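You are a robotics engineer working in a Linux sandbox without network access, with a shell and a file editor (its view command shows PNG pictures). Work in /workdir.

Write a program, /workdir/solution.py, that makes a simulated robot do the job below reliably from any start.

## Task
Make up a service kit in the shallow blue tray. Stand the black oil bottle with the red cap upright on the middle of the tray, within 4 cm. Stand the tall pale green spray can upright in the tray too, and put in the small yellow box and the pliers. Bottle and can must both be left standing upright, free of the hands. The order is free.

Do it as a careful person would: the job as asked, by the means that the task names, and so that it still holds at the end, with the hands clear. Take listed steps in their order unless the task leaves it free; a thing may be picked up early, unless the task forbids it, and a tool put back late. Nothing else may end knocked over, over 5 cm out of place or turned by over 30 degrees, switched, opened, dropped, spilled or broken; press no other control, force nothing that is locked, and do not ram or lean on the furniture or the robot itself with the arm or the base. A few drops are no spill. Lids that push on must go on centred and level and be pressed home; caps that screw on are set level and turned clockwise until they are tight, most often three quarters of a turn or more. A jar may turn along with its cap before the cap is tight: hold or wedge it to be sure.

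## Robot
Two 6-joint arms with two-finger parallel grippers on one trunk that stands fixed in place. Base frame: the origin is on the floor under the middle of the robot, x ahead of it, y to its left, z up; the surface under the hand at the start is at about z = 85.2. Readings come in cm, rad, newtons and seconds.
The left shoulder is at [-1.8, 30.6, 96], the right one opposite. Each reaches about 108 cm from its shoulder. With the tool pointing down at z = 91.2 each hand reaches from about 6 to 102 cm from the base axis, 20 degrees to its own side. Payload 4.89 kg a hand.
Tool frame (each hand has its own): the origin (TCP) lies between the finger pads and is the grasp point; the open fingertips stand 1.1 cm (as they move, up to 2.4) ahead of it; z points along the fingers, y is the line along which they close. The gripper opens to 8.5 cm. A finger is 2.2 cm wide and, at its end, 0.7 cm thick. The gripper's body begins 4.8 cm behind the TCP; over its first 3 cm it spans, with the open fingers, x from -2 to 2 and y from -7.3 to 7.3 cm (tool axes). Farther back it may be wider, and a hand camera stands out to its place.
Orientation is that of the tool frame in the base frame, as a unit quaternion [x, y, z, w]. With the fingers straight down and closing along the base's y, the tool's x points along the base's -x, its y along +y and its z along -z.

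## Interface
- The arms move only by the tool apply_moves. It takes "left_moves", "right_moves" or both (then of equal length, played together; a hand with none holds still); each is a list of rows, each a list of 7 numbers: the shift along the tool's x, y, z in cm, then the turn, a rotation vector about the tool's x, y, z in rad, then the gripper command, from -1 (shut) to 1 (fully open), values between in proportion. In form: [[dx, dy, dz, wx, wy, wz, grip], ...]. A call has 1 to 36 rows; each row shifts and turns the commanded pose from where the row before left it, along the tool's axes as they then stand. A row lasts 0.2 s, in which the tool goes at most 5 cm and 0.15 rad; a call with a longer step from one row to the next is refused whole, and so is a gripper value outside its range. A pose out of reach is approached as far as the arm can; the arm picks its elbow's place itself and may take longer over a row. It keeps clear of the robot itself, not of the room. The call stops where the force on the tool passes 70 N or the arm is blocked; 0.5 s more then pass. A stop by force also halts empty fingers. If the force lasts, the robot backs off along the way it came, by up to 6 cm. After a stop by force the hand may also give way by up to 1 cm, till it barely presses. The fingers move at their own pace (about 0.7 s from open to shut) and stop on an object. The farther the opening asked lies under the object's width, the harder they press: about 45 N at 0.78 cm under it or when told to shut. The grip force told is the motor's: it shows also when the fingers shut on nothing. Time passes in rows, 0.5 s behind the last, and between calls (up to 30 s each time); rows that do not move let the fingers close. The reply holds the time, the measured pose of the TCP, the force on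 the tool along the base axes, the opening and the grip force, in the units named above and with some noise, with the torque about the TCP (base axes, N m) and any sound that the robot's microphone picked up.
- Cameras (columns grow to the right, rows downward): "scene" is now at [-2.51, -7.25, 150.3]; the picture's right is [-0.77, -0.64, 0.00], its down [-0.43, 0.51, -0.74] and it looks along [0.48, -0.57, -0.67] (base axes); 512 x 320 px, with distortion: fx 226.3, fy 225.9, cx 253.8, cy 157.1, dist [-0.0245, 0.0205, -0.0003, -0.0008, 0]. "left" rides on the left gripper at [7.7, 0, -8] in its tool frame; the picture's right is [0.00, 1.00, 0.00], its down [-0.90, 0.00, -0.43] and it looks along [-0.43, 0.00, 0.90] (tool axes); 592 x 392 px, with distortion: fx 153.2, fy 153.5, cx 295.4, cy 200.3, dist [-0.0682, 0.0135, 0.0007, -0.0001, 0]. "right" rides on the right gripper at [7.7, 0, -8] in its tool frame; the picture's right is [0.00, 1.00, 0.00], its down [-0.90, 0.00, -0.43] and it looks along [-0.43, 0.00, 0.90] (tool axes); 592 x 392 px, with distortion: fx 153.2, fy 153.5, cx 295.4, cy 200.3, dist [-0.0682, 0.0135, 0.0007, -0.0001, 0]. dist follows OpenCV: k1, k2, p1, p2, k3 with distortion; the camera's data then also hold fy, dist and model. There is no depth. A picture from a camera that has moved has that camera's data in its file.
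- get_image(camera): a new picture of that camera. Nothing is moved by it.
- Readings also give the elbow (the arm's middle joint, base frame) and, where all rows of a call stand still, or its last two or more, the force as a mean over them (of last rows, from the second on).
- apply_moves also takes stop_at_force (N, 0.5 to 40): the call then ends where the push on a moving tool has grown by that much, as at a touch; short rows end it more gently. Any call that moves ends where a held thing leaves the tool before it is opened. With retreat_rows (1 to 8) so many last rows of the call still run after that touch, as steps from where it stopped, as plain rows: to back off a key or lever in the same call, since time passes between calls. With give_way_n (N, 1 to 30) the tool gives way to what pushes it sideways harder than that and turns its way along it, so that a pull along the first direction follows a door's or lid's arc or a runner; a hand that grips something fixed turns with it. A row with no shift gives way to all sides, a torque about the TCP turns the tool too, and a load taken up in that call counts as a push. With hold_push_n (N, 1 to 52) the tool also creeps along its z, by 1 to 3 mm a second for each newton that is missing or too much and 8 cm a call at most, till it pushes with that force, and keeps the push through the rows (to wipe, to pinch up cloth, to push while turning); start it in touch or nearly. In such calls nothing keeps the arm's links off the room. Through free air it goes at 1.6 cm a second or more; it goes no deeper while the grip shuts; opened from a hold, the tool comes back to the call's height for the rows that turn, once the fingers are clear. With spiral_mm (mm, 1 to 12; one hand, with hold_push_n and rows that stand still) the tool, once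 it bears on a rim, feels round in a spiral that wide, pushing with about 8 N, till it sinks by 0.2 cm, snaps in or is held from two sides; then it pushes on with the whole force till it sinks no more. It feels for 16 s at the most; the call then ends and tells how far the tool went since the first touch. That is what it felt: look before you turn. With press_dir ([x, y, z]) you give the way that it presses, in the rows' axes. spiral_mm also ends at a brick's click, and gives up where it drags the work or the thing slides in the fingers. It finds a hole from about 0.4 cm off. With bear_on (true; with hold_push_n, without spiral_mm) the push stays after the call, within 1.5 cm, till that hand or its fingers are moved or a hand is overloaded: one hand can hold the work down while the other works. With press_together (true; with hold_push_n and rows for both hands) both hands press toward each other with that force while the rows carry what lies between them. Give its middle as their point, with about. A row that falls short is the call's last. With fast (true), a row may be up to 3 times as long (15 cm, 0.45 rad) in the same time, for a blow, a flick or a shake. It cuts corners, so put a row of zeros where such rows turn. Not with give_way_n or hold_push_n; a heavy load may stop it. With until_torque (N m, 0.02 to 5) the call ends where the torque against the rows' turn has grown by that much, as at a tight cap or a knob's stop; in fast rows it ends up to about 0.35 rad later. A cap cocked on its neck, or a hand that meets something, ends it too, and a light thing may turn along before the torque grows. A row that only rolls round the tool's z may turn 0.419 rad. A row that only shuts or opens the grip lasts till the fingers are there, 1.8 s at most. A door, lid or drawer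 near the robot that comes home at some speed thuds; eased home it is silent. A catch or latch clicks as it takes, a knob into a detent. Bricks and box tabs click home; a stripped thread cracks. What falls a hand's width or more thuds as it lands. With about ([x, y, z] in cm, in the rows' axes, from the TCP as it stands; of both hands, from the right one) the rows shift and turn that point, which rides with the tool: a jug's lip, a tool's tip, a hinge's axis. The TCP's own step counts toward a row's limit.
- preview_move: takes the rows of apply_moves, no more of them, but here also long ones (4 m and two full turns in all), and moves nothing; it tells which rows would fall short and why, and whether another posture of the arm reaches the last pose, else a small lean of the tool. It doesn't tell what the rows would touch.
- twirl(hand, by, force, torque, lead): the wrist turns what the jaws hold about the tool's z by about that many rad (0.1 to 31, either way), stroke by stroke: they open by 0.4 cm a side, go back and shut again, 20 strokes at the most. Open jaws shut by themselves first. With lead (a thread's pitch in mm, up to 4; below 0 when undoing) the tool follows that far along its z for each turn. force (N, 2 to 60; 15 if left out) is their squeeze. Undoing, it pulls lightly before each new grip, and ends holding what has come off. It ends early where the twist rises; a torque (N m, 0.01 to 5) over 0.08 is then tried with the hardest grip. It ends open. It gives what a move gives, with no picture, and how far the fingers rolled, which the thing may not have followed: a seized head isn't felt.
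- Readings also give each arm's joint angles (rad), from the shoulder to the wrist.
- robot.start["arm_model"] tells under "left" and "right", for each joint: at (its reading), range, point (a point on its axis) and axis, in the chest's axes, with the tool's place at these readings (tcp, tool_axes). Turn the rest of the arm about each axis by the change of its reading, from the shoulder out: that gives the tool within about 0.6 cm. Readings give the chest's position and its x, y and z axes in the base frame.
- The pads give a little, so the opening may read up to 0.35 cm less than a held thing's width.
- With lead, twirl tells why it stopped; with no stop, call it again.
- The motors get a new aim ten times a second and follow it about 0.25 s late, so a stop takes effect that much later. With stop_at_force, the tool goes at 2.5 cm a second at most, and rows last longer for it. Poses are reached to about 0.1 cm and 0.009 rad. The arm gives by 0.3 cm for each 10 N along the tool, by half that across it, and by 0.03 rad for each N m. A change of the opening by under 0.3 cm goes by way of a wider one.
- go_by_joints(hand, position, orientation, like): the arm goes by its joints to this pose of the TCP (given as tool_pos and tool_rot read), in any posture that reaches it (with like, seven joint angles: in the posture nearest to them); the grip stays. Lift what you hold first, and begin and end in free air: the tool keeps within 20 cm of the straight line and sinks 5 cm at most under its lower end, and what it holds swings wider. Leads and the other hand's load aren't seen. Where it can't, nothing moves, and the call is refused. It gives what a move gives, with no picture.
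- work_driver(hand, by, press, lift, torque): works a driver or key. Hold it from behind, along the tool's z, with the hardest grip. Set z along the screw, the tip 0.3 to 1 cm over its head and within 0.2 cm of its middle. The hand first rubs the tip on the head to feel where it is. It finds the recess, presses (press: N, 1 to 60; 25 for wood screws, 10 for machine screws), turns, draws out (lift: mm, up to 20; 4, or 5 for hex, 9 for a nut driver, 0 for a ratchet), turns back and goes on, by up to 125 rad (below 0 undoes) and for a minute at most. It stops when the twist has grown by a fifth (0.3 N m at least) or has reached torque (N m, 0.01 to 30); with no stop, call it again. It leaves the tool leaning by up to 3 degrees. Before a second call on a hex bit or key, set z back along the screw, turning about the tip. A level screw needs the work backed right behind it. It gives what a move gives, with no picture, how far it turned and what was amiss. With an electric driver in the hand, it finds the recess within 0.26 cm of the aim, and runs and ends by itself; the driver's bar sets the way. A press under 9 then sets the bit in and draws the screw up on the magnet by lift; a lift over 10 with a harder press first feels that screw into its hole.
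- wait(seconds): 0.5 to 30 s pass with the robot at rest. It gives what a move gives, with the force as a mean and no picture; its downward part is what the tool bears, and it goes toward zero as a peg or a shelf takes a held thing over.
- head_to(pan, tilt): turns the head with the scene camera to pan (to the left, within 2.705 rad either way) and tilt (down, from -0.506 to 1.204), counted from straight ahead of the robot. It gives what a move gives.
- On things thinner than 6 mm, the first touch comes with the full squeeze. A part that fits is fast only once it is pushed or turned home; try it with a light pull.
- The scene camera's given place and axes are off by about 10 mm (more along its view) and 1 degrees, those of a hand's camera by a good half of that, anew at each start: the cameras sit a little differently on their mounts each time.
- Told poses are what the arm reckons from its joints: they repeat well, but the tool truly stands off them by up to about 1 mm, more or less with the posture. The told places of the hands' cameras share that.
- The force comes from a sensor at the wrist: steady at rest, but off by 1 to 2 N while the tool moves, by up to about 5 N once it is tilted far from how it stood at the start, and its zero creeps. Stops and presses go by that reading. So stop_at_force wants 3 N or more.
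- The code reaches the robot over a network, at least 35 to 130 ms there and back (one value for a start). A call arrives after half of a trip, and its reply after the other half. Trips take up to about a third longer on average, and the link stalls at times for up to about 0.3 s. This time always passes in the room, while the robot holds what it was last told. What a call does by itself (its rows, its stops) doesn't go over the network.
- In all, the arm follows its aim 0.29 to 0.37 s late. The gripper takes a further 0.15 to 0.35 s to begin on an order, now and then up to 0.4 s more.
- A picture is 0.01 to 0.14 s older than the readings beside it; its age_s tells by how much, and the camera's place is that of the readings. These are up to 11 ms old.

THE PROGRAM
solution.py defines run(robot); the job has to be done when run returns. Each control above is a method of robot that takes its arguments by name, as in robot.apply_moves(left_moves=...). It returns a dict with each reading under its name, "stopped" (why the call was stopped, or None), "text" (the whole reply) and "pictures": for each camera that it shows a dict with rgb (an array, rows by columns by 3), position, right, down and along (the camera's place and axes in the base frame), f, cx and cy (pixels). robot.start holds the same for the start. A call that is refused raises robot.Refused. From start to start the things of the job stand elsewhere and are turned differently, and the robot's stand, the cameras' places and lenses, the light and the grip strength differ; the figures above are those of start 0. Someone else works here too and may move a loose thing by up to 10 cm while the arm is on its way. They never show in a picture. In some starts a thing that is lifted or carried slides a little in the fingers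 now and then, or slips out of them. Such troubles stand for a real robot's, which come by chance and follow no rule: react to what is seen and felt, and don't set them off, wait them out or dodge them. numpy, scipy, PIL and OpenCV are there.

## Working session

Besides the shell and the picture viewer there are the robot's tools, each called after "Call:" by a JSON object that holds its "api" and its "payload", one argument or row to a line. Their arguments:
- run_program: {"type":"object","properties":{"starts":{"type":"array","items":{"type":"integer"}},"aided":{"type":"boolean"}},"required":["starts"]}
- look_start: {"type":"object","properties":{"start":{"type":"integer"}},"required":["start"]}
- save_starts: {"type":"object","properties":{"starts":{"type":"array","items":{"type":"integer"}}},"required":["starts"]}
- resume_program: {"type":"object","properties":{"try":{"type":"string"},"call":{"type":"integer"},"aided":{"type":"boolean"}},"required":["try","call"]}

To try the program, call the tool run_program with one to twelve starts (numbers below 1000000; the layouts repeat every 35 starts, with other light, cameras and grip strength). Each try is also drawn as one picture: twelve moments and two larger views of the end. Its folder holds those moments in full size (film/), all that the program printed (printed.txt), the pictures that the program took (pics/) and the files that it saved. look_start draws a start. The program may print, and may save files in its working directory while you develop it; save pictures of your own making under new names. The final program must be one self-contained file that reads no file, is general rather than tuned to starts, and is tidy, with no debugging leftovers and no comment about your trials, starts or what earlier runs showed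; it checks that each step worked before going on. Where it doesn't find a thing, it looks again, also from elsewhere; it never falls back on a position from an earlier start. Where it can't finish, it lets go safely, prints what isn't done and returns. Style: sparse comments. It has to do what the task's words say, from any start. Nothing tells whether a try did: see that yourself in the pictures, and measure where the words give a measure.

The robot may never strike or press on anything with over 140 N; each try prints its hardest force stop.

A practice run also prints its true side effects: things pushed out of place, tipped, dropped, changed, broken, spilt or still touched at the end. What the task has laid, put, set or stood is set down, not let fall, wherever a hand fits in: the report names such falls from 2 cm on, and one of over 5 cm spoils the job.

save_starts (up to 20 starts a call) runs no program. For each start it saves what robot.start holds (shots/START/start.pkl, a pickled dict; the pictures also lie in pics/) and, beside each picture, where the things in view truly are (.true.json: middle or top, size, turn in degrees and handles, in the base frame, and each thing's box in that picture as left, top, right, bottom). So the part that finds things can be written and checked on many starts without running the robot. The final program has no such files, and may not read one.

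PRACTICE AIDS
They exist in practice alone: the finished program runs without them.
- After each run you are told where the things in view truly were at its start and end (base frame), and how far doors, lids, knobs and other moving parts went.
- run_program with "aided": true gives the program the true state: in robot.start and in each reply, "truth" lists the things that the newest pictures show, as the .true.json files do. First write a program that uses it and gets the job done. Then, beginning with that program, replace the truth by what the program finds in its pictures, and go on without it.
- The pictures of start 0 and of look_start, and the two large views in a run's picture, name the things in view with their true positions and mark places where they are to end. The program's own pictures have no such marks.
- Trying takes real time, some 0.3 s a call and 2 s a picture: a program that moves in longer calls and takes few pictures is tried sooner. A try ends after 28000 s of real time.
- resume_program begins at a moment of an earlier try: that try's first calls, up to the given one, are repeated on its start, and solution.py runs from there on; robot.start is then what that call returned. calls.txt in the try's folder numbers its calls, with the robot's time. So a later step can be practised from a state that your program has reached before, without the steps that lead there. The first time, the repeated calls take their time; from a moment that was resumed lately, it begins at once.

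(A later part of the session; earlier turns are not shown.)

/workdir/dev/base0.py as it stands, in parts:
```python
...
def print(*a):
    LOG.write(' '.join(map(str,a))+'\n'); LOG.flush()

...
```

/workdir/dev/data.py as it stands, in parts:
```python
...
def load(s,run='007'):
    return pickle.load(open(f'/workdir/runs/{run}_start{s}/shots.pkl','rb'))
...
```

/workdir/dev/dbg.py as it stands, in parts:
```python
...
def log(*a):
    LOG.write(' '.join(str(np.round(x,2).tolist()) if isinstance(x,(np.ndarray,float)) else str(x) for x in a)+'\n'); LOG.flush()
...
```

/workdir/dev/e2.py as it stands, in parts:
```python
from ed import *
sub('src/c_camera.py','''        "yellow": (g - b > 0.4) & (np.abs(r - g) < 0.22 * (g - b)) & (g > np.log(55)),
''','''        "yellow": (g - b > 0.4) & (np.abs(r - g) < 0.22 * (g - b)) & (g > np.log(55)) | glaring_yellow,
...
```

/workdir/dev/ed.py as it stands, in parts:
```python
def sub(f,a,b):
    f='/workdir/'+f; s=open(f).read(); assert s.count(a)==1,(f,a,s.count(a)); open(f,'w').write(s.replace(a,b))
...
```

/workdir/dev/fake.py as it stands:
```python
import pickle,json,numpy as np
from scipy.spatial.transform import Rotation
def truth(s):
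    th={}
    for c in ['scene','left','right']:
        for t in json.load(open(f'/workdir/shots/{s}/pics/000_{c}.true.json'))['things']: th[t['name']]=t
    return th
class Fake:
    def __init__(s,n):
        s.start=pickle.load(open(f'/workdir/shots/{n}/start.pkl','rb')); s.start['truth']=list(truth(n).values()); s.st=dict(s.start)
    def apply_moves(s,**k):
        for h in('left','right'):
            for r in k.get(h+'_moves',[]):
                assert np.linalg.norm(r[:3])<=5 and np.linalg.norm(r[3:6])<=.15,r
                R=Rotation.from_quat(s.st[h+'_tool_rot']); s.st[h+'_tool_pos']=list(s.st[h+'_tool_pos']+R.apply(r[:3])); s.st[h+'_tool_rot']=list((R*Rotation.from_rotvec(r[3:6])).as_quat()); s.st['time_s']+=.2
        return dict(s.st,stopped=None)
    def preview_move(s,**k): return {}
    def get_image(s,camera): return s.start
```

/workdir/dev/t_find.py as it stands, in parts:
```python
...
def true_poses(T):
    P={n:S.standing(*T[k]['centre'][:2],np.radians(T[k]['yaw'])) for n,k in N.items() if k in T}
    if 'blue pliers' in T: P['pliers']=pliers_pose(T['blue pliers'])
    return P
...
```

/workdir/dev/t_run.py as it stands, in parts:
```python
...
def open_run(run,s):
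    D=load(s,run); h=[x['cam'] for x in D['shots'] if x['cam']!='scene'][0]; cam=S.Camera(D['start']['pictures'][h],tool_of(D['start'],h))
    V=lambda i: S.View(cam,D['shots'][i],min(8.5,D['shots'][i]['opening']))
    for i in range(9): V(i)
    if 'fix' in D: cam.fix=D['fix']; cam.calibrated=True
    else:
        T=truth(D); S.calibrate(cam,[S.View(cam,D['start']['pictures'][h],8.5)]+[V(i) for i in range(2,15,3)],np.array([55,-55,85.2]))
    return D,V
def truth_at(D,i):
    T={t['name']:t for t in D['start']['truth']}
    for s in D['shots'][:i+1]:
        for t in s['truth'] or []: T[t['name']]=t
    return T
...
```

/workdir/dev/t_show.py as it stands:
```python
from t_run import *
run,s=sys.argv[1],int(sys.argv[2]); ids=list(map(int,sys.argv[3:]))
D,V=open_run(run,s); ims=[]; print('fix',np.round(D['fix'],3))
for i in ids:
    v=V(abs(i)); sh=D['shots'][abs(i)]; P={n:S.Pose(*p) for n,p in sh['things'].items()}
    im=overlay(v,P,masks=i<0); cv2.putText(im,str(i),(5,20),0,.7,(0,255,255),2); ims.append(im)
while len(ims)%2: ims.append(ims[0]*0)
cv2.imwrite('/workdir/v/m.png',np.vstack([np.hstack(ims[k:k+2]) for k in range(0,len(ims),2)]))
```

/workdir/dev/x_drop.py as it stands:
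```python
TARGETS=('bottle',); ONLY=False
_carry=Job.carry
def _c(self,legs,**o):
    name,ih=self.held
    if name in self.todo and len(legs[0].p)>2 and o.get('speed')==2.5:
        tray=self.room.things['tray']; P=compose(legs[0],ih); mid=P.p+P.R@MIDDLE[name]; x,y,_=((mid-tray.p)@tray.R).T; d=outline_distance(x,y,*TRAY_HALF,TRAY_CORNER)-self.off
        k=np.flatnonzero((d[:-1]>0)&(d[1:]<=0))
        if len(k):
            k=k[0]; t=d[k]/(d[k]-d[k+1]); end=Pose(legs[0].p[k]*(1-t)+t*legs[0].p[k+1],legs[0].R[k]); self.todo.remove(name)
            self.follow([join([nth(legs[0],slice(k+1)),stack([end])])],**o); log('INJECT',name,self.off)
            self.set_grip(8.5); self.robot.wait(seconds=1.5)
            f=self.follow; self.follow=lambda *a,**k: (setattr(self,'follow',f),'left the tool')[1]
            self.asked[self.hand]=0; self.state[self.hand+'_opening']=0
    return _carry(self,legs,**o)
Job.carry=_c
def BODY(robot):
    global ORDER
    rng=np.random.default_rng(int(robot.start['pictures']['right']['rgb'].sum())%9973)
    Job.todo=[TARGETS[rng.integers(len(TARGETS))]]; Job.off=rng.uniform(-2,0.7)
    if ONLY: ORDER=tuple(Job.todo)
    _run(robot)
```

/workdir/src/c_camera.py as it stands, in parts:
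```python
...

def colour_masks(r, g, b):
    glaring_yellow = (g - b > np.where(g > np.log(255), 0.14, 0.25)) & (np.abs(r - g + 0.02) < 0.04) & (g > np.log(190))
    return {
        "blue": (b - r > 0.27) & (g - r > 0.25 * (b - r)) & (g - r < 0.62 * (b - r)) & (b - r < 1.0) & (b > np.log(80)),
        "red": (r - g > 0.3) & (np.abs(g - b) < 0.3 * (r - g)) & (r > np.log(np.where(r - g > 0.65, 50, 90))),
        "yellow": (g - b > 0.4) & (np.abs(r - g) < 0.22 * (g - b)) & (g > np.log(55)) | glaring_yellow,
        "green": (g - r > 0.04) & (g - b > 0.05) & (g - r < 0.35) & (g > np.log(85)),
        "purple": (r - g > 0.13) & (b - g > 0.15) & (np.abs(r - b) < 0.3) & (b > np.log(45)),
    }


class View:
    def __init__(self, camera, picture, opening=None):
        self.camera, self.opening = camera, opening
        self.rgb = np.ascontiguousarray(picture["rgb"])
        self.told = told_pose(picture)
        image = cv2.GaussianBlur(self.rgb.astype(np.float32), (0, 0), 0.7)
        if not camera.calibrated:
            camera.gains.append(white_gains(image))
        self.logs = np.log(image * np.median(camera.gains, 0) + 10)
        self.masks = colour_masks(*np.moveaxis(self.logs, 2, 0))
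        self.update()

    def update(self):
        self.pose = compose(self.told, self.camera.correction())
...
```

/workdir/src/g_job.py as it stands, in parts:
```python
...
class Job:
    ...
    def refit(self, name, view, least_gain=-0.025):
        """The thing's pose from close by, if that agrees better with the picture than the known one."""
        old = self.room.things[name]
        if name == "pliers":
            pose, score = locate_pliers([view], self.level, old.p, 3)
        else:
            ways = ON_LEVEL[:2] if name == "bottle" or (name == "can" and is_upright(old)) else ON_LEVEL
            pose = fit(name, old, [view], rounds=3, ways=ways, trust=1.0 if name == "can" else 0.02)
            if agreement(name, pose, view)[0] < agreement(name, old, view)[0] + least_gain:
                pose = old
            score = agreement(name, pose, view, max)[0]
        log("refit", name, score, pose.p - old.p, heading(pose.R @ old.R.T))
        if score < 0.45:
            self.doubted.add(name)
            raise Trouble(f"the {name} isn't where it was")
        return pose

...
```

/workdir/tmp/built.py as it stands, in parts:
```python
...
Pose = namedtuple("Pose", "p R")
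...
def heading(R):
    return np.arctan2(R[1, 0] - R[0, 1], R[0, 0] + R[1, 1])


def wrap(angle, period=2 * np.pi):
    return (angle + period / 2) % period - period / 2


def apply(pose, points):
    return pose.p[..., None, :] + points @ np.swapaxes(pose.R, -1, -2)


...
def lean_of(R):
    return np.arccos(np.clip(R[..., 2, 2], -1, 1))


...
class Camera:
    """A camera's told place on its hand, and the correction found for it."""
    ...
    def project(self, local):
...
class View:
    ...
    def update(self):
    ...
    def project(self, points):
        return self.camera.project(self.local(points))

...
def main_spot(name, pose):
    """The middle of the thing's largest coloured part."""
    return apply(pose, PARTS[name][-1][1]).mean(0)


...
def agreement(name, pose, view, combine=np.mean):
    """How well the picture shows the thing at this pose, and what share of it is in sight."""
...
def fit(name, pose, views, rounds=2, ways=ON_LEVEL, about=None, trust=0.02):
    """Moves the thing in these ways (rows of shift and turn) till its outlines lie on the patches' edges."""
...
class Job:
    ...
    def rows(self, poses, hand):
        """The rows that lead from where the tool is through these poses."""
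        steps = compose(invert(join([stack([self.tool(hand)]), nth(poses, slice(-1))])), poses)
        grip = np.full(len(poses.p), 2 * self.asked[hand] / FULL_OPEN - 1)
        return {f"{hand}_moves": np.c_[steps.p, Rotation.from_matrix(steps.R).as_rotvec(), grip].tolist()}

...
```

View /workdir/v/m.png

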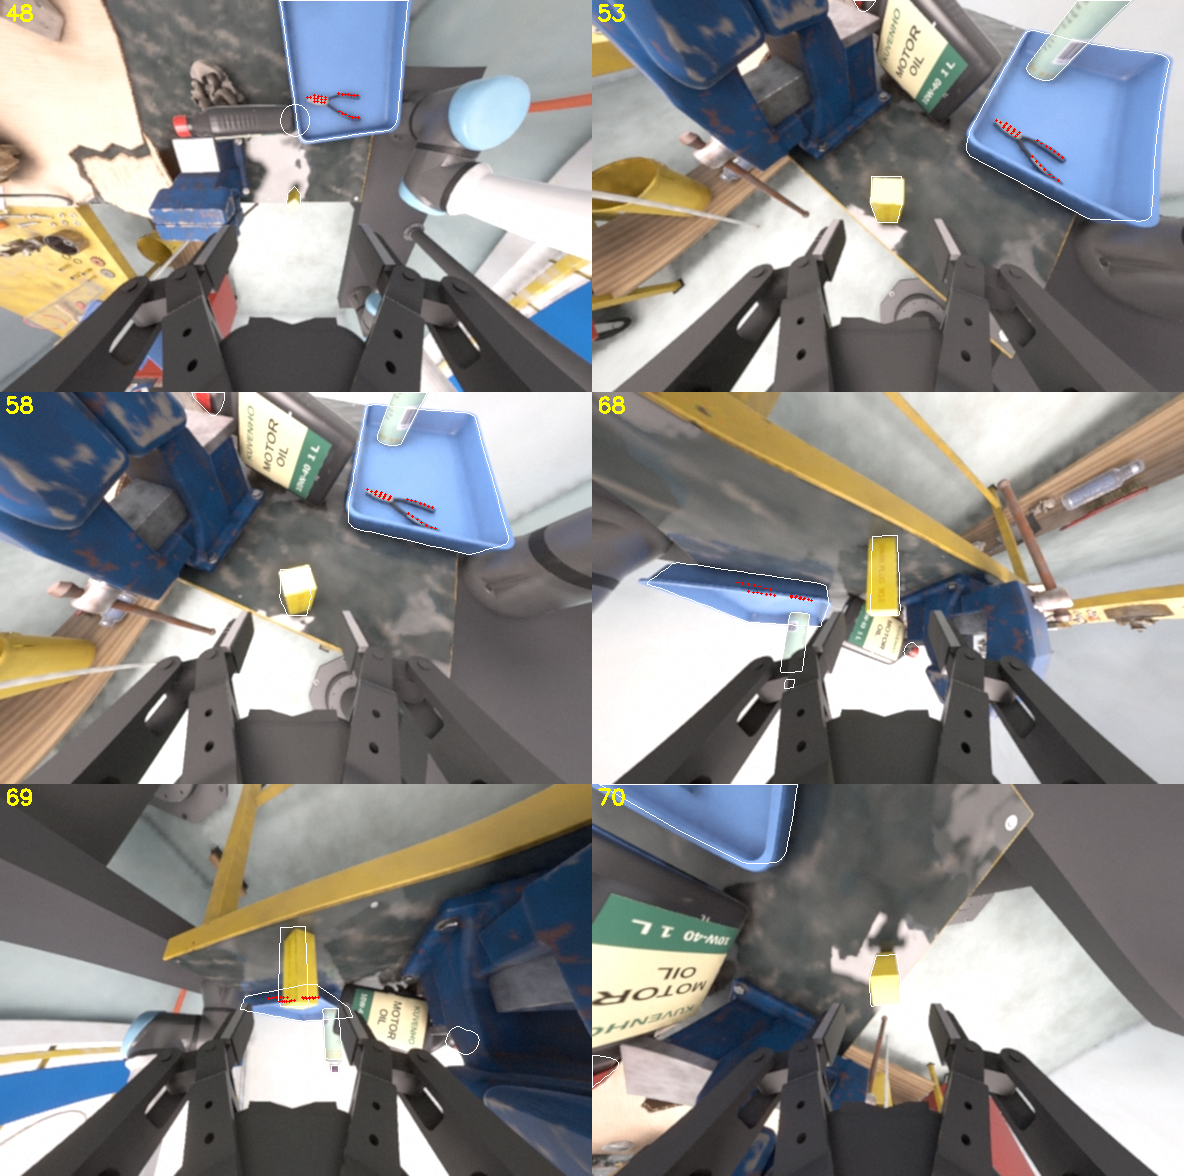

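```bash
cd /workdir/dev && cat t_run.py t_closebox.py t_findbox.py; cat > t_crop.py <<'E'
from t_run import *
run,s,name=sys.argv[1],int(sys.argv[2]),sys.argv[3]; ids=list(map(int,sys.argv[4:]))
D,V=open_run(run,s); rows=[]
for i in ids:
    v=V(i); P=S.Pose(*D['shots'][i]['things'][name]); c=np.int32(v.project(S.main_spot(name,P)[None])[0])
    sl=np.s_[max(c[1]-45,0):max(c[1]-45,0)+90,max(c[0]-45,0):max(c[0]-45,0)+90]
    a=v.rgb[sl][...,::-1]; m=np.dstack([np.uint8(v.masks['yellow'][sl])*255]*3); w=(v.rgb[sl].min(2)>=250); m[w&(m[...,0]==0)]=(0,0,255)
    rows.append(cv2.resize(np.vstack([a,m]),None,fx=3,fy=3,interpolation=0))
    top=np.int32(v.project(S.apply(P,np.array([[0,0,8.5]])))[0]); print(i,v.rgb[top[1]-2:top[1]+3,top[0]-2:top[0]+3].mean((0,1)), np.median(v.camera.gains,0))
cv2.imwrite('/workdir/v/m.png',np.hstack(rows))
E
python t_crop.py 028 146 box 52 53 58 63 70
```

```text
from t_find import *
def open_run(run,s):
    D=load(s,run); h=[x['cam'] for x in D['shots'] if x['cam']!='scene'][0]; cam=S.Camera(D['start']['pictures'][h],tool_of(D['start'],h))
    V=lambda i: S.View(cam,D['shots'][i],min(8.5,D['shots'][i]['opening']))
    for i in range(9): V(i)
    if 'fix' in D: cam.fix=D['fix']; cam.calibrated=True
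    else:
        T=truth(D); S.calibrate(cam,[S.View(cam,D['start']['pictures'][h],8.5)]+[V(i) for i in range(2,15,3)],np.array([55,-55,85.2]))
    return D,V
def truth_at(D,i):
    T={t['name']:t for t in D['start']['truth']}
    for s in D['shots'][:i+1]:
        for t in s['truth'] or []: T[t['name']]=t
    return T
COL=dict(blue=(255,0,0),red=(0,0,255),yellow=(0,255,255),green=(0,255,0),purple=(255,0,255))
def overlay(v,P={},masks=True):
    im=(255*(v.rgb[...,::-1]/255.)**.8).astype(np.uint8).copy()
    if masks:
        for c,m in v.masks.items(): im[m&v.free]=(im[m&v.free]*.5+np.array(COL[c])*.5)
        im[~v.free]//=2
    for n,p in P.items():
        for c,pts in S.PARTS.get(n,[]):
            cv2.drawContours(im,cv2.findContours(v.silhouette(S.apply(p,pts)).view(np.uint8),0,1)[0],-1,(255,255,255),1)
        if n=='pliers':
            for u in v.project(S.apply(p,np.c_[np.concatenate(S.SLEEVES+[S.HEAD]),np.full(28,.7)])): cv2.circle(im,tuple(np.int32(u).tolist()),1,(0,0,255),-1)
    return im

import fake,copy
def restore(run,s,i,truth_things=False):
    D,V=open_run(run,s); r=fake.Fake(s%35); r.start=D['start']; r.st=dict(D['start']); j=S.Job(r); h=D['hand']; sh=D['shots'][i]
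    j.take_stock=lambda v:None; j.room.things={n:S.Pose(*p) for n,p in D['shots'][15]['things'].items()}; j.prepare()
    j.room.things={n:S.Pose(*p) for n,p in sh['things'].items()}; j.cameras[h]=V(0).camera
    c=S.Clutter.__new__(S.Clutter); c.__dict__.update(D['clutter']); c.field=np.float32(c.field); j.room.clutter=c; j.refence()
    for d in (r.st,j.state): d[h+'_tool_pos'],d[h+'_tool_rot']=sh['tool']; d[h+'_opening']=sh['opening']
    j.held=sh['held'] and (sh['held'][0],S.Pose(*sh['held'][1])); return j,D,V
def why(room,grip,tools,target=None):
    if tools.p.ndim==1: tools=S.stack([tools])
    g,pts,q=room.gaps(grip,tools,target,len(tools.p)>3); i,b=np.unravel_index(g.argmin(),g.shape); p=pts[i,b]
    d={n:S.distance_to(n,P,p) for n,P in room.things.items() if not(grip.held and n==grip.held[0])}; d['clutter']=room.clutter.distance(p[None])[0]; d['bench']=p[2]-S.BENCH; d['fence']=room.within(p)
    return 'gap %.1f step %d/%d ball %d at %s %s q %s'%(g.min(),i,len(g),b,np.round(p),[(k,round(float(v),1)) for k,v in sorted(d.items(),key=lambda x:x[1])[:2]],np.round(q[i],1))
S.log=lambda *a:None
from t_run import *
import itertools
C=pickle.load(open('/workdir/tmp/close_box.pkl','rb')); cm=S.colour_masks
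def pale(r,g,b):
    m=cm(r,g,b); m['yellow']=m['yellow']|((g-b>np.where(g>np.log(255),0.14,0.25))&(np.abs(r-g+0.02)<0.04)&(g>np.log(190))); return m
cams={}
for mask in (cm,pale):
  S.colour_masks=mask; VV=[]
  for o in C:
    k=o['tag'].rsplit('/',1)[0]
    if k not in cams: cams[k]=S.Camera(o['pic']); cams[k].__dict__.update(fix=o['cam']['fix'],gains=o['cam']['gains'],mount=S.Pose(*o['cam']['mount']),calibrated=True)
    VV.append(S.View(cams[k],o['pic'],min(8.5,o['pic']['opening'])))
  for model in ('rect','best','square'):
    hx,hy=(1.4,1.4) if model=='square' else (1.3,1.5)
    S.PARTS['box']=[('yellow',np.array(list(itertools.product((-hx,hx),(-hy,hy),(0,8.5)))))]; E=[]
    for o,v in zip(C,VV):
        old=S.Pose(*o['pic']['things']['box']); T=S.Pose(*o['true'])
        if S.lean_of(old.R)>.5: continue
        ps=[S.fit('box',S.Pose(old.p,S.turn_z(a)@old.R),[v],rounds=3) for a in ((0,np.pi/2) if model=='best' else (0,))]
        p=max(ps,key=lambda p:S.agreement('box',p,v)[0])
        E.append((np.linalg.norm((p.p-T.p)[:2]),abs(np.degrees(S.wrap(S.heading(p.R)-S.heading(T.R),np.pi/2))),1-S.agreement('box',p,v)[0],abs(np.degrees(S.wrap(S.heading(old.R)-S.heading(T.R),np.pi/2)))))
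    print(mask.__name__,model,len(E),np.percentile(E,[50,90,100],axis=0).T.round(2).tolist())
from t_find import *
E=[]
for s in SET:
    D=load(s); cam,V,T,mid=views_of(D,fix[s]); P=true_poses(T)
    print(s,*[err('box',S.locate('box',V,level,lambda p:np.linalg.norm((p-mid)[:2])<60,ly),P) for ly in (False,True)])
52 [254.8  254.92 244.28] [0.9432824 1.0208113 1.0437863]
53 [254.56 254.32 229.52] [0.9432824 1.0208113 1.0437863]
58 [254.48 254.52 254.56] [0.9432824 1.0208113 1.0437863]
63 [254.36 254.2  235.36] [0.9432824 1.0208113 1.0437863]
70 [254.4  254.28 199.64] [0.9432824 1.0208113 1.0437863]
```

View /workdir/v/m.png

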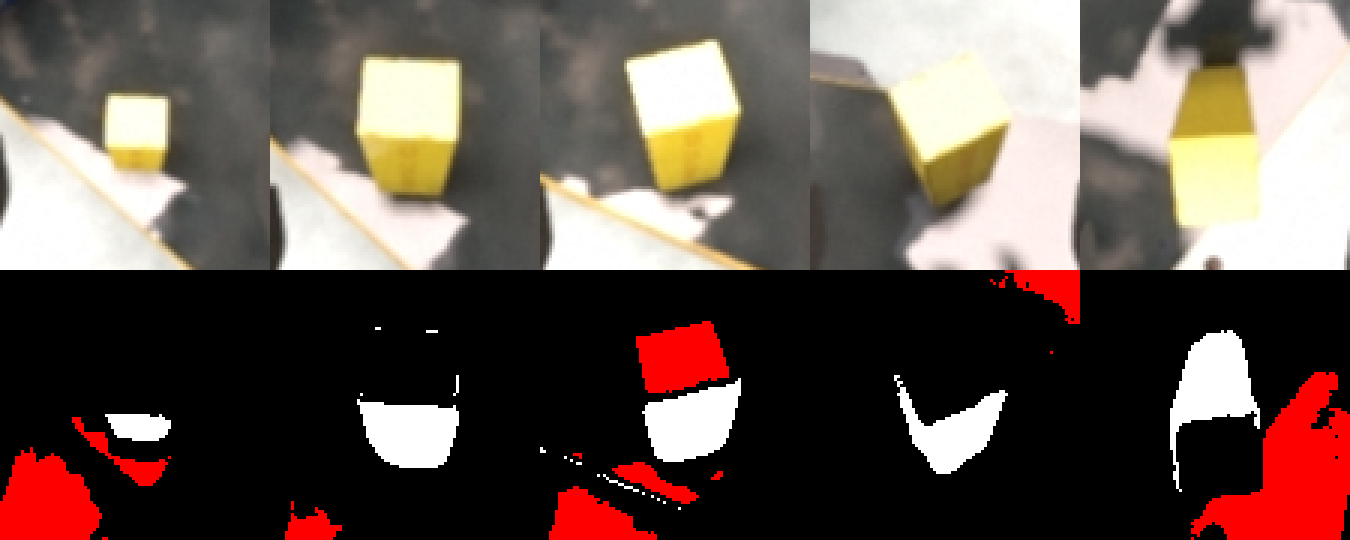

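```bash
cd /workdir/dev && cat ed.py && cat > t_glare.py <<'E'
from t_run import *
import itertools,glob
from scipy import ndimage
C=pickle.load(open('/workdir/tmp/close_box.pkl','rb')); print(len(C),C[0].keys())
cams={}; items=[]
for o in C:
    k=o['tag'].rsplit('/',1)[0]
    if k not in cams: cams[k]=S.Camera(o['pic']); cams[k].__dict__.update(fix=o['cam']['fix'],gains=o['cam']['gains'],mount=S.Pose(*o['cam']['mount']),calibrated=True)
    items.append((o['tag'],S.View(cams[k],o['pic'],min(8.5,o['pic']['opening'])),S.Pose(*o['pic']['things']['box']),S.Pose(*o['true'])))
D,V=open_run('028',146); T=true_poses(truth_at(D,50))['box']
for i in (52,53,57,58,62,63,68,69,70): items.append((f'146/{i}',V(i),S.Pose(*D['shots'][i]['things']['box']),T))
def glare(rgb,tol=12,ring=14):
    r,g,b=np.moveaxis(np.float32(rgb),2,0); tint=np.minimum(r,g)-b; clipped=np.minimum(r,g)>243
    labels,count=ndimage.label(clipped&(tint<=tol)); around=ndimage.grey_dilation(labels,5)*(labels==0)
    fringe=np.bincount(around.ravel(),(tint>ring).ravel(),count+1)/(np.bincount(around.ravel(),minlength=count+1)+1); fringe[0]=0
    return clipped&(tint>tol)|(fringe>0.6)[labels]
base=[v.masks['yellow'].copy() for _,v,_,_ in items]
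for mode in ('old',(12,14),(20,14)):
    E=[]
    for (tag,v,old,T),m in zip(items,base):
        if S.lean_of(old.R)>.5: continue
        v.masks['yellow']=m if mode=='old' else m|glare(v.rgb,*mode); v.update()
        p=S.fit('box',old,[v],rounds=3)
        E.append((np.linalg.norm((p.p-T.p)[:2]),abs(np.degrees(S.wrap(S.heading(p.R)-S.heading(T.R),np.pi/2))),1-S.agreement('box',p,v)[0]))
        if tag.startswith('146') or E[-1][2]>.4: print('   ',tag,np.round(E[-1],2))
    print(mode,len(E),np.percentile(E,[50,90,100],axis=0).T.round(2).tolist())
E
python t_glare.py
```

```text
def sub(f,a,b):
    f='/workdir/'+f; s=open(f).read(); assert s.count(a)==1,(f,a,s.count(a)); open(f,'w').write(s.replace(a,b))
def cut(f,a,b,new):
    f='/workdir/'+f; s=open(f).read(); assert s.count(a)==1,(f,a,s.count(a)); i=s.index(a); j=s.index(b,i+1) if b else len(s); open(f,'w').write(s[:i]+new+s[j:])
112 dict_keys(['tag', 'pic', 'cam', 'true'])
    016/15/25 [0.58 4.5  0.41]
    022/15/32 [0.62 1.8  0.41]
    146/52 [0.36 3.52 0.77]
    146/53 [0.22 0.14 0.59]
    146/57 [0.34 4.81 0.77]
    146/58 [0.09 4.5  0.63]
    146/62 [0.36 5.57 0.82]
    146/63 [0.23 0.07 0.66]
    146/68 [ 0.8  30.24  0.24]
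    146/69 [0.46 2.88 0.1 ]
    146/70 [0.16 2.04 0.56]
old 121 [[0.18, 0.43, 0.99], [1.36, 4.5, 30.24], [0.1, 0.3, 0.82]]
    016/15/25 [0.58 4.5  0.41]
    022/15/32 [0.62 1.8  0.41]
    146/52 [0.28 4.12 0.16]
    146/53 [0.33 2.01 0.07]
    146/57 [0.32 2.56 0.13]
    146/58 [0.36 1.79 0.06]
    146/62 [0.36 9.63 0.52]
    146/63 [0.21 6.67 0.11]
    146/68 [0.39 9.36 0.24]
    146/69 [0.18 9.19 0.04]
    146/70 [0.39 0.83 0.13]
(12, 14) 121 [[0.18, 0.39, 0.99], [1.37, 4.5, 10.04], [0.1, 0.17, 0.52]]
    016/15/25 [0.58 4.5  0.41]
    022/15/32 [0.62 1.8  0.41]
    146/52 [0.28 4.12 0.16]
    146/53 [0.33 2.01 0.07]
    146/57 [0.32 2.56 0.13]
    146/58 [0.36 1.79 0.06]
    146/62 [0.22 9.63 0.65]
    146/63 [0.1  8.31 0.11]
    146/68 [0.3  4.06 0.17]
    146/69 [0.18 9.19 0.04]
    146/70 [0.34 0.25 0.14]
(20, 14) 121 [[0.18, 0.37, 0.99], [1.37, 4.35, 10.04], [0.1, 0.17, 0.65]]
```

```bash
cd /workdir/dev && python - <<'E'
from ed import *
sub('src/c_camera.py','''def colour_masks(r, g, b):
    glaring_yellow = (g - b > np.where(g > np.log(255), 0.14, 0.25)) & (np.abs(r - g + 0.02) < 0.04) & (g > np.log(190))
''','''def glaring_yellow(rgb):
    """Overexposed yellow. A patch that has gone all white counts if its fringe is yellow."""
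    level = rgb[..., :2].min(2).astype(int)
    clipped, tinted = level > 243, level - rgb[..., 2] > 14
    labels, count = ndimage.label(clipped & ~tinted)
    around = ndimage.grey_dilation(labels, 5) * (labels == 0)
    votes = np.bincount(around.ravel(), tinted.ravel() - 0.6, count + 1)
    return np.where(labels > 0, votes[labels] > 0, clipped)


def colour_masks(r, g, b):
    pale_yellow = (g - b > 0.25) & (np.abs(r - g + 0.02) < 0.04) & (g > np.log(190))
''')
sub('src/c_camera.py','(g > np.log(55)) | glaring_yellow,','(g > np.log(55)) | pale_yellow,')
sub('src/c_camera.py','''        self.update()

    def update''','''        self.masks["yellow"] |= glaring_yellow(self.rgb)
        self.update()

    def update''')
E
sed -i "s/for mode in ('old',(12,14),(20,14)):/for mode in ('old',):/" t_glare.py; python t_glare.py; timeout 500 python t_findbox.py
cd ..; for n in can bottle box pliers; do echo $n; grep -h "^refit $n" runs/02[2-8]_*/log.txt | awk '{print $3}' | sort -n | head -20 | tr '\n' ' '; echo; done
```

```text
112 dict_keys(['tag', 'pic', 'cam', 'true'])
    016/15/25 [0.58 4.5  0.41]
    022/15/32 [0.62 1.8  0.41]
    146/52 [0.28 4.12 0.16]
    146/53 [0.33 2.01 0.07]
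    146/57 [0.32 2.56 0.13]
    146/58 [0.36 1.79 0.06]
    146/62 [0.34 9.14 0.56]
    146/63 [0.17 7.81 0.11]
    146/68 [0.3  3.99 0.17]
    146/69 [0.18 9.19 0.04]
    146/70 [0.39 0.61 0.14]
old 121 [[0.18, 0.39, 0.99], [1.37, 4.35, 10.04], [0.1, 0.17, 0.56]]
can
0.48 0.56 0.65 0.66 0.77 0.79 0.8 0.81 0.81 0.81 0.82 0.82 0.82 0.83 0.83 0.83 0.84 0.84 0.84 0.85 
bottle
0.0 0.0 0.0 0.0 0.0 0.0 0.0 0.0 0.0 0.35 0.36 0.36 0.38 0.45 0.46 0.5 0.56 0.57 0.58 0.58 
box
0.2 0.26 0.34 0.37 0.41 0.44 0.45 0.48 0.51 0.69 0.7 0.73 0.75 0.76 0.77 0.77 0.78 0.79 0.79 0.8 
pliers
0.48 0.7 0.71 0.78 0.93 1.07 1.13 1.42 1.47 1.48 1.49 1.55 1.55 1.57 1.6 1.6 1.61 1.61 1.63 1.63 Traceback (most recent call last):
  File "/workdir/dev/t_findbox.py", line 5, in <module>
    print(s,*[err('box',S.locate('box',V,level,lambda p:np.linalg.norm((p-mid)[:2])<60,ly),P) for ly in (False,True)])
                        ~~~~~~~~^^^^^^^^^^^^^^^^^^^^^^^^^^^^^^^^^^^^^^^^^^^^^^^^^^^^^^^^^^
  File "/workdir/tmp/built.py", line 592, in locate
    log("backers", name, len(backers), table[best, :, 0])
    ^^^
NameError: name 'log' is not defined
```

```bash
cd /workdir/dev && cat t_find.py; sed -i 's/^from t_find import \*/from t_find import *\nS.log=lambda *a:None/' t_findbox.py; timeout 550 python t_findbox.py; cd ..; grep -E "^refit (bottle|box|can) 0\.[0-5]" runs/02[2-8]_*/log.txt
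```

```text
from lib import *
fix=pickle.load(open('/workdir/tmp/fix.pkl','rb'))
N={'tray':'blue parts tray','bottle':'motor oil bottle','can':'parts cleaner can','box':'yellow spark plug box'}
PER={'tray':180,'bottle':180,'can':1e-3,'box':90,'pliers':360}
def pliers_pose(t,off=126):
    p=S.standing(*t['centre'][:2],np.radians(t['yaw'])); return S.compose(p,S.Pose(np.array([-.8,3.3,0]),S.turn_z(np.radians(off))))
def true_poses(T):
    P={n:S.standing(*T[k]['centre'][:2],np.radians(T[k]['yaw'])) for n,k in N.items() if k in T}
    if 'blue pliers' in T: P['pliers']=pliers_pose(T['blue pliers'])
    return P
def err(n,r,P):
    if r is None: return '%s NONE'%n
    return '%s %.2f %3.0f° s%.2f%s'%(n,np.linalg.norm((r.pose.p-P[n].p)[:2]),S.wrap(np.degrees(S.heading(r.pose.R)-S.heading(P[n].R)),PER[n]),r.score,'' if r.pose.R[2,2]>.9 else ' LYING')
level=lambda p: S.BENCH+0*p[...,0]
if __name__=='__main__':
  for s in SET:
    D=load(s); cam,V,T,mid=views_of(D,fix[s]); P=true_poses(T); out=[]
    for n in N:
        t=time.time(); r=S.locate(n,V,level,lambda p:np.linalg.norm((p-mid)[:2])<60); out.append(err(n,r,P)+' %.1fs'%(time.time()-t))
    t=time.time(); r=S.locate_pliers(V,level,mid,45); out.append(err('pliers',r,P)+' %.1fs'%(time.time()-t))
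    print(s,' | '.join(out),flush=True)
1 box 0.21   4° s2.77 box 0.21   4° s2.77
4 box 0.01   3° s3.42 box 0.01   3° s3.42
6 box 0.25  13° s1.46 box 0.25  13° s1.46
9 box 0.29  35° s2.72 box 0.29  35° s2.72
10 box 0.28  -2° s4.96 box 0.28  -2° s4.96
13 box 0.03  -1° s3.92 box 0.03  -1° s3.92
15 box 0.15   3° s3.50 box 0.15   3° s3.50
21 box 0.17  -3° s4.06 box 0.17  -3° s4.06
24 box 0.15   2° s4.78 box 0.15   2° s4.78
28 box 0.13   2° s2.76 box 0.13   2° s2.76
30 box 0.17   9° s3.01 box 0.17   9° s3.01
34 box 0.16 -19° s2.92 box 0.16 -19° s2.92
runs/022_start15/log.txt:refit bottle 0.46 [-0.0, -0.11, 0.0] 0.0
runs/022_start30/log.txt:refit can 0.56 [0.06, 0.11, 0.0] 0.0
runs/024_start113/log.txt:refit box 0.26 [-0.32, -0.22, 0.0] 0.11
runs/024_start113/log.txt:refit box 0.2 [-0.23, 0.02, 0.0] 0.11
runs/024_start113/log.txt:refit can 0.48 [0.0, 0.0, 0.0] 0.0
runs/024_start124/log.txt:refit box 0.51 [0.0, 0.0, 0.0] 0.0
runs/025_start151/log.txt:refit bottle 0.0 [0.0, 0.0, 0.0] 0.0
runs/025_start151/log.txt:refit bottle 0.0 [0.0, 0.0, 0.0] 0.0
runs/025_start151/log.txt:refit bottle 0.0 [0.0, 0.0, 0.0] 0.0
runs/025_start151/log.txt:refit bottle 0.58 [-0.91, -0.42, 0.0] 0.0
runs/025_start151/log.txt:refit bottle 0.0 [0.0, 0.0, 0.0] 0.0
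runs/025_start151/log.txt:refit bottle 0.35 [4.64, 2.86, 0.0] 0.0
runs/025_start151/log.txt:refit bottle 0.0 [0.0, 0.0, 0.0] 0.0
runs/025_start151/log.txt:refit bottle 0.0 [0.0, 0.0, 0.0] 0.0
runs/025_start151/log.txt:refit bottle 0.5 [0.0, 0.0, 0.0] 0.0
runs/025_start151/log.txt:refit bottle 0.36 [0.0, 0.0, 0.0] 0.0
runs/025_start151/log.txt:refit bottle 0.36 [0.69, 3.38, 0.0] 0.0
runs/025_start151/log.txt:refit bottle 0.0 [0.0, 0.0, 0.0] 0.0
runs/025_start151/log.txt:refit bottle 0.0 [0.0, 0.0, 0.0] 0.0
runs/025_start151/log.txt:refit bottle 0.0 [0.0, 0.0, 0.0] 0.0
runs/025_start156/log.txt:refit bottle 0.45 [0.0, 0.0, 0.0] 0.0
runs/028_start146/log.txt:refit bottle 0.58 [-0.21, -0.06, 0.0] 0.0
runs/028_start146/log.txt:refit box 0.41 [-0.24, 0.02, 0.0] -0.05
runs/028_start146/log.txt:refit box 0.37 [-0.05, -0.44, 0.0] 0.18
runs/028_start146/log.txt:refit box 0.34 [-0.05, -0.09, 0.0] 0.46
runs/028_start146/log.txt:refit box 0.44 [-0.27, -0.19, 0.0] 0.02
runs/028_start146/log.txt:refit box 0.45 [0.11, -0.38, 0.0] 0.16
runs/028_start146/log.txt:refit box 0.48 [-0.36, -0.28, 0.0] 0.14
runs/028_start156/log.txt:refit bottle 0.57 [0.0, 0.0, 0.0] 0.0
runs/028_start156/log.txt:refit bottle 0.38 [-0.01, 0.26, 0.0] 0.0
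runs/028_start156/log.txt:refit bottle 0.56 [0.0, 0.0, 0.0] 0.0
```

```bash
cd /workdir && grep -n -B4 -A3 -E "^refit (box 0\.2|can 0\.48)" runs/024_start113/log.txt | cut -c1-200
```

```text
105-refit box 0.87 [0.02, -0.0, 0.0] -0.32
106-#98 t=175.6 apply r 26  p [34.79, -24.29, 98.71] o 6.44 F [0.6, -0.3, 0.0] q1 0.49  
107-#99 t=176.5 apply r 1  p [34.79, -24.29, 97.43] o 6.44 F [1.3, 0.6, 0.1] q1 0.49  
108-#100 pic 38 right 
109:refit box 0.26 [-0.32, -0.22, 0.0] 0.11
110-TROUBLE the box isn't where it was
111-things {'tray': [34.29, -53.3, 85.2, 1.61, 0.0], 'bottle': [48.66, -27.89, 85.2, -3.12, 0.0], 'box': [37.38, -26.56, 85.2, 0.84, 0.0], 'can': [59.7, -68.62, 85.2, 0.31, 0.0], 'pliers': [30.87, -43
112-#102 t=180.5 apply r 14  p [30.85, -16.48, 128.83] o 8.51 F [1.8, 0.5, -0.3] q1 0.47  
--
123-refit box 0.79 [-0.24, 0.36, 0.0] 0.65
124-#115 t=204.4 apply r 22  p [34.78, -24.17, 98.71] o 6.44 F [1.2, -0.2, -0.2] q1 0.49  
125-#116 t=205.3 apply r 1  p [34.86, -24.23, 97.37] o 6.44 F [0.7, 1.2, 0.1] q1 0.49  
126-#117 pic 44 right 
127:refit box 0.2 [-0.23, 0.02, 0.0] 0.11
128-TROUBLE the box isn't where it was
129-things {'tray': [34.29, -53.3, 85.2, 1.61, 0.0], 'bottle': [48.66, -27.89, 85.2, -3.12, 0.0], 'box': [37.47, -26.51, 85.2, 2.42, 0.0], 'can': [59.7, -68.62, 85.2, 0.31, 0.0], 'pliers': [30.87, -43
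130-#119 t=209.3 apply r 14  p [30.92, -16.41, 128.88] o 8.51 F [1.4, -0.2, -0.3] q1 0.47  
--
144-#133 pic 50 right 
145-refit can 0.65 [0.0, 0.0, 0.0] 0.0
146-#134 t=233.6 apply r 6 {'stop_at_force': 6} p [58.69, -68.93, 98.21] o 8.51 F [1.9, 1.6, -0.6] q1 -0.38  
147-#135 pic 51 right 
148:refit can 0.48 [0.0, 0.0, 0.0] 0.0
149-#136 t=236.2 apply r 3  p [58.73, -68.94, 98.23] o 6.35 F [2.2, 1.17, -0.58] q1 -0.38  
150-grip can 6.35 24.9
151-#137 pic 52 right 
```

```bash
cd /workdir/dev && python t_fallen.py 028 140 bottle 58 59 60 61 2>&1 | cut -c1-260
```

```text
motor oil bottle [32.9, -56.5, 88.5] 126.0 90
lid [47.3, -44.9, 111.8] 126.0 0
    backers bottle 2 [0.46 0.   0.22 0.62]
    labels 9.06 [36.23  3.3  -2.12]
2.4473133087158203 1.3038898462863258 mid [[32.8, -56.3, 88.7], [24.3, -62.4, 88.7]] tilt 90.0
0.037483930587768555 None
[-0.41 -0.29 -0.87] [ 0.7  0.5 -0.5] gap -5.7 step 0/1 ball 55 at [ 34. -56.  92.] [('bottle', 0.8), ('bench', 7.3)] q [-0.9 -0.2  2.6  2.3  2.1  1.6] | [-0.5] -1.8
[-0.21 -0.15 -0.97] [ 0.8  0.6 -0.3] gap -2.5 step 0/1 ball 0 at [ 18. -36.  96.] [('tray', 7.5), ('bench', 10.8)] q [-1.1 -0.4  2.6  2.3  1.8  1.4] | [-2.3] -2.5
[-0. -0. -1.] [ 0.8  0.6 -0. ] gap -2.9 step 0/1 ball 0 at [ 19. -39.  96.] [('tray', 7.1), ('bench', 10.8)] q [-1.3 -0.5  2.6  2.1  1.6  1.2] | [-2.9] -2.8
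[ 0.21  0.15 -0.97] [0.8 0.6 0.3] gap -2.9 step 0/1 ball 0 at [ 20. -42.  96.] [('tray', 7.1), ('bench', 10.8)] q [-1.6 -0.5  2.6  2.   1.4  0.9] | [-2.9] -2.9
[ 0.4   0.29 -0.87] [0.7 0.5 0.5] gap -2.8 step 0/1 ball 0 at [ 20. -44.  96.] [('tray', 7.2), ('bench', 10.8)] q [-1.7 -0.4  2.6  1.8  1.2  0.7] | [-2.8] -2.9
[ 0.57  0.42 -0.71] [0.6 0.4 0.7] gap -2.7 step 0/1 ball 0 at [ 19. -46.  96.] [('tray', 7.3), ('bench', 10.8)] q [-1.9 -0.2  2.5  1.6  1.1  0.5] | [-2.6] -2.9
[ 0.7   0.51 -0.5 ] [0.4 0.3 0.9] gap -2.6 step 0/1 ball 0 at [ 19. -47.  96.] [('tray', 7.4), ('bench', 10.8)] q [-1.9 -0.   2.5  1.4  1.1  0.3] | [-3.] -2.9
[ 0.7   0.51 -0.5 ] [-0.4 -0.3 -0.9] gap -2.6 step 0/1 ball 0 at [ 19. -47.  96.] [('tray', 7.4), ('bench', 10.8)] q [-1.9 -0.   2.5  1.4  1.1 -2.8] | [-3.] -2.9
[ 0.57  0.42 -0.71] [-0.6 -0.4 -0.7] gap -2.7 step 0/1 ball 0 at [ 19. -46.  96.] [('tray', 7.3), ('bench', 10.8)] q [-1.9 -0.2  2.5  1.6  1.1 -2.7] | [-2.6] -2.9
[ 0.4   0.29 -0.87] [-0.7 -0.5 -0.5] gap -2.8 step 0/1 ball 0 at [ 20. -44.  96.] [('tray', 7.2), ('bench', 10.8)] q [-1.7 -0.4  2.6  1.8  1.2 -2.4] | [-2.8] -2.9
[ 0.21  0.15 -0.97] [-0.8 -0.6 -0.3] gap -2.9 step 0/1 ball 0 at [ 20. -42.  96.] [('tray', 7.1), ('bench', 10.8)] q [-1.6 -0.5  2.6  2.   1.4 -2.2] | [-2.9] -2.9
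[-0. -0. -1.] [-0.8 -0.6  0. ] gap -2.9 step 0/1 ball 0 at [ 19. -39.  96.] [('tray', 7.1), ('bench', 10.8)] q [-1.3 -0.5  2.6  2.1  1.6 -2. ] | [-2.9] -2.8
[-0.21 -0.15 -0.97] [-0.8 -0.6  0.3] gap -2.5 step 0/1 ball 0 at [ 18. -36.  96.] [('tray', 7.5), ('bench', 10.8)] q [-1.1 -0.4  2.6  2.3  1.8 -1.7] | [-2.3] -2.5
[-0.41 -0.29 -0.87] [-0.7 -0.5  0.5] gap -1.5 step 0/1 ball 0 at [ 17. -33.  96.] [('tray', 8.5), ('bench', 10.8)] q [-0.9 -0.2  2.6  2.3  2.1 -1.5] | [-0.5] -1.8
```

```bash
cd /workdir/dev && python t_show.py 024 113 -38 -44 -50 -51
```

```text
fix [-0.511 -0.245  0.402  0.004  0.006 -0.001]
```

View /workdir/v/m.png

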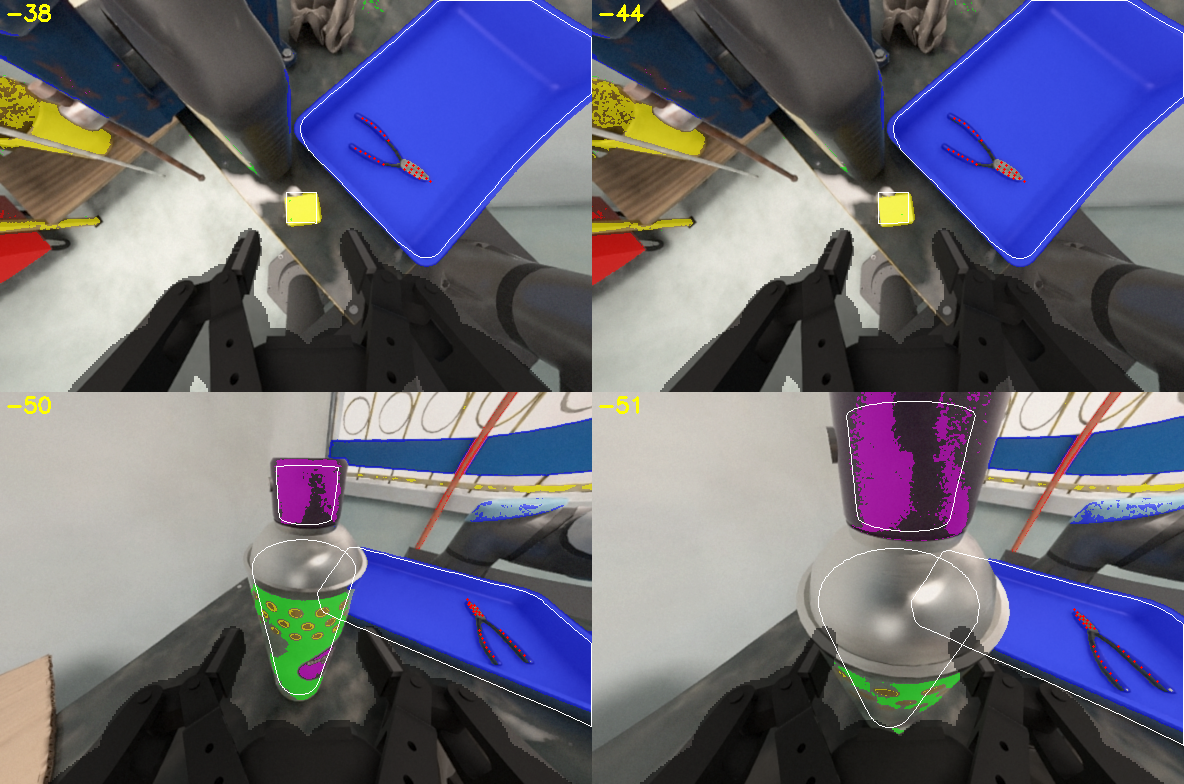

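```bash
cd /workdir && sed -i 's/        if score < 0.45:/        if score < 0.4:/' src/g_job.py && grep -c "" /dev/null; for n in bottle can box pliers; do echo $n picks $(grep -h "^grip $n" runs/01[0-9]_*/log.txt runs/02[0-4]_*/log.txt | wc -l) slips $(grep -l "TROUBLE the $n slipped" runs/01[0-9]_*/log.txt runs/02[0-4]_*/log.txt | tr '\n' ' '); done; grep -h "^slide" runs/02[0-4]_*/log.txt | awk '$3>0 || $4>0.25' | sort | uniq -c | head -30
sed -i "s/^TARGETS=.*/TARGETS=('can','can','box'); ONLY=True/" dev/x_drop.py; python dev/mk.py x_drop.py
```

```text
0
bottle picks 46 slips runs/021_start13/log.txt runs/024_start121/log.txt runs/024_start127/log.txt runs/024_start128/log.txt
can picks 49 slips runs/014_start3/log.txt runs/016_start7/log.txt runs/020_start15/log.txt runs/021_start2/log.txt runs/022_start21/log.txt
box picks 48 slips runs/014_start3/log.txt runs/021_start30/log.txt
pliers picks 63 slips runs/016_start5/log.txt runs/016_start7/log.txt runs/021_start21/log.txt runs/021_start30/log.txt runs/022_start24/log.txt runs/022_start3/log.txt runs/024_start128/log.txt
      1 slide bottle 0.0 0.58 0.58
      1 slide bottle 0.0 0.59 0.59
      1 slide bottle 0.0 0.68 0.68
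      1 slide bottle 0.0 0.74 0.74
      2 slide bottle 0.0 0.75 0.75
      2 slide bottle 0.0 0.79 0.79
      1 slide bottle 0.0 0.81 0.81
      2 slide bottle 0.0 0.86 0.86
      2 slide bottle 0.0 0.88 0.88
      2 slide bottle 0.0 0.9 0.9
      3 slide bottle 0.0 0.91 0.91
      3 slide bottle 0.0 0.92 0.92
     10 slide bottle 0.0 0.93 0.93
     10 slide bottle 0.0 0.94 0.94
     12 slide bottle 0.0 0.95 0.95
     18 slide bottle 0.0 0.96 0.96
      7 slide bottle 0.0 0.97 0.97
      4 slide bottle 0.0 0.98 0.98
      3 slide bottle 0.25 0.8 0.8
      1 slide bottle 0.25 0.84 0.84
      4 slide bottle 0.25 0.85 0.85
      3 slide bottle 0.25 0.86 0.86
      2 slide bottle 0.25 0.88 0.88
      2 slide bottle 0.25 0.89 0.89
      1 slide bottle 0.25 0.91 0.91
      2 slide bottle 0.25 0.92 0.92
      2 slide bottle 0.25 0.93 0.93
      2 slide bottle 0.25 0.94 0.94
      1 slide bottle 0.25 0.95 0.95
      2 slide bottle 0.25 0.96 0.96
1739 lines
```

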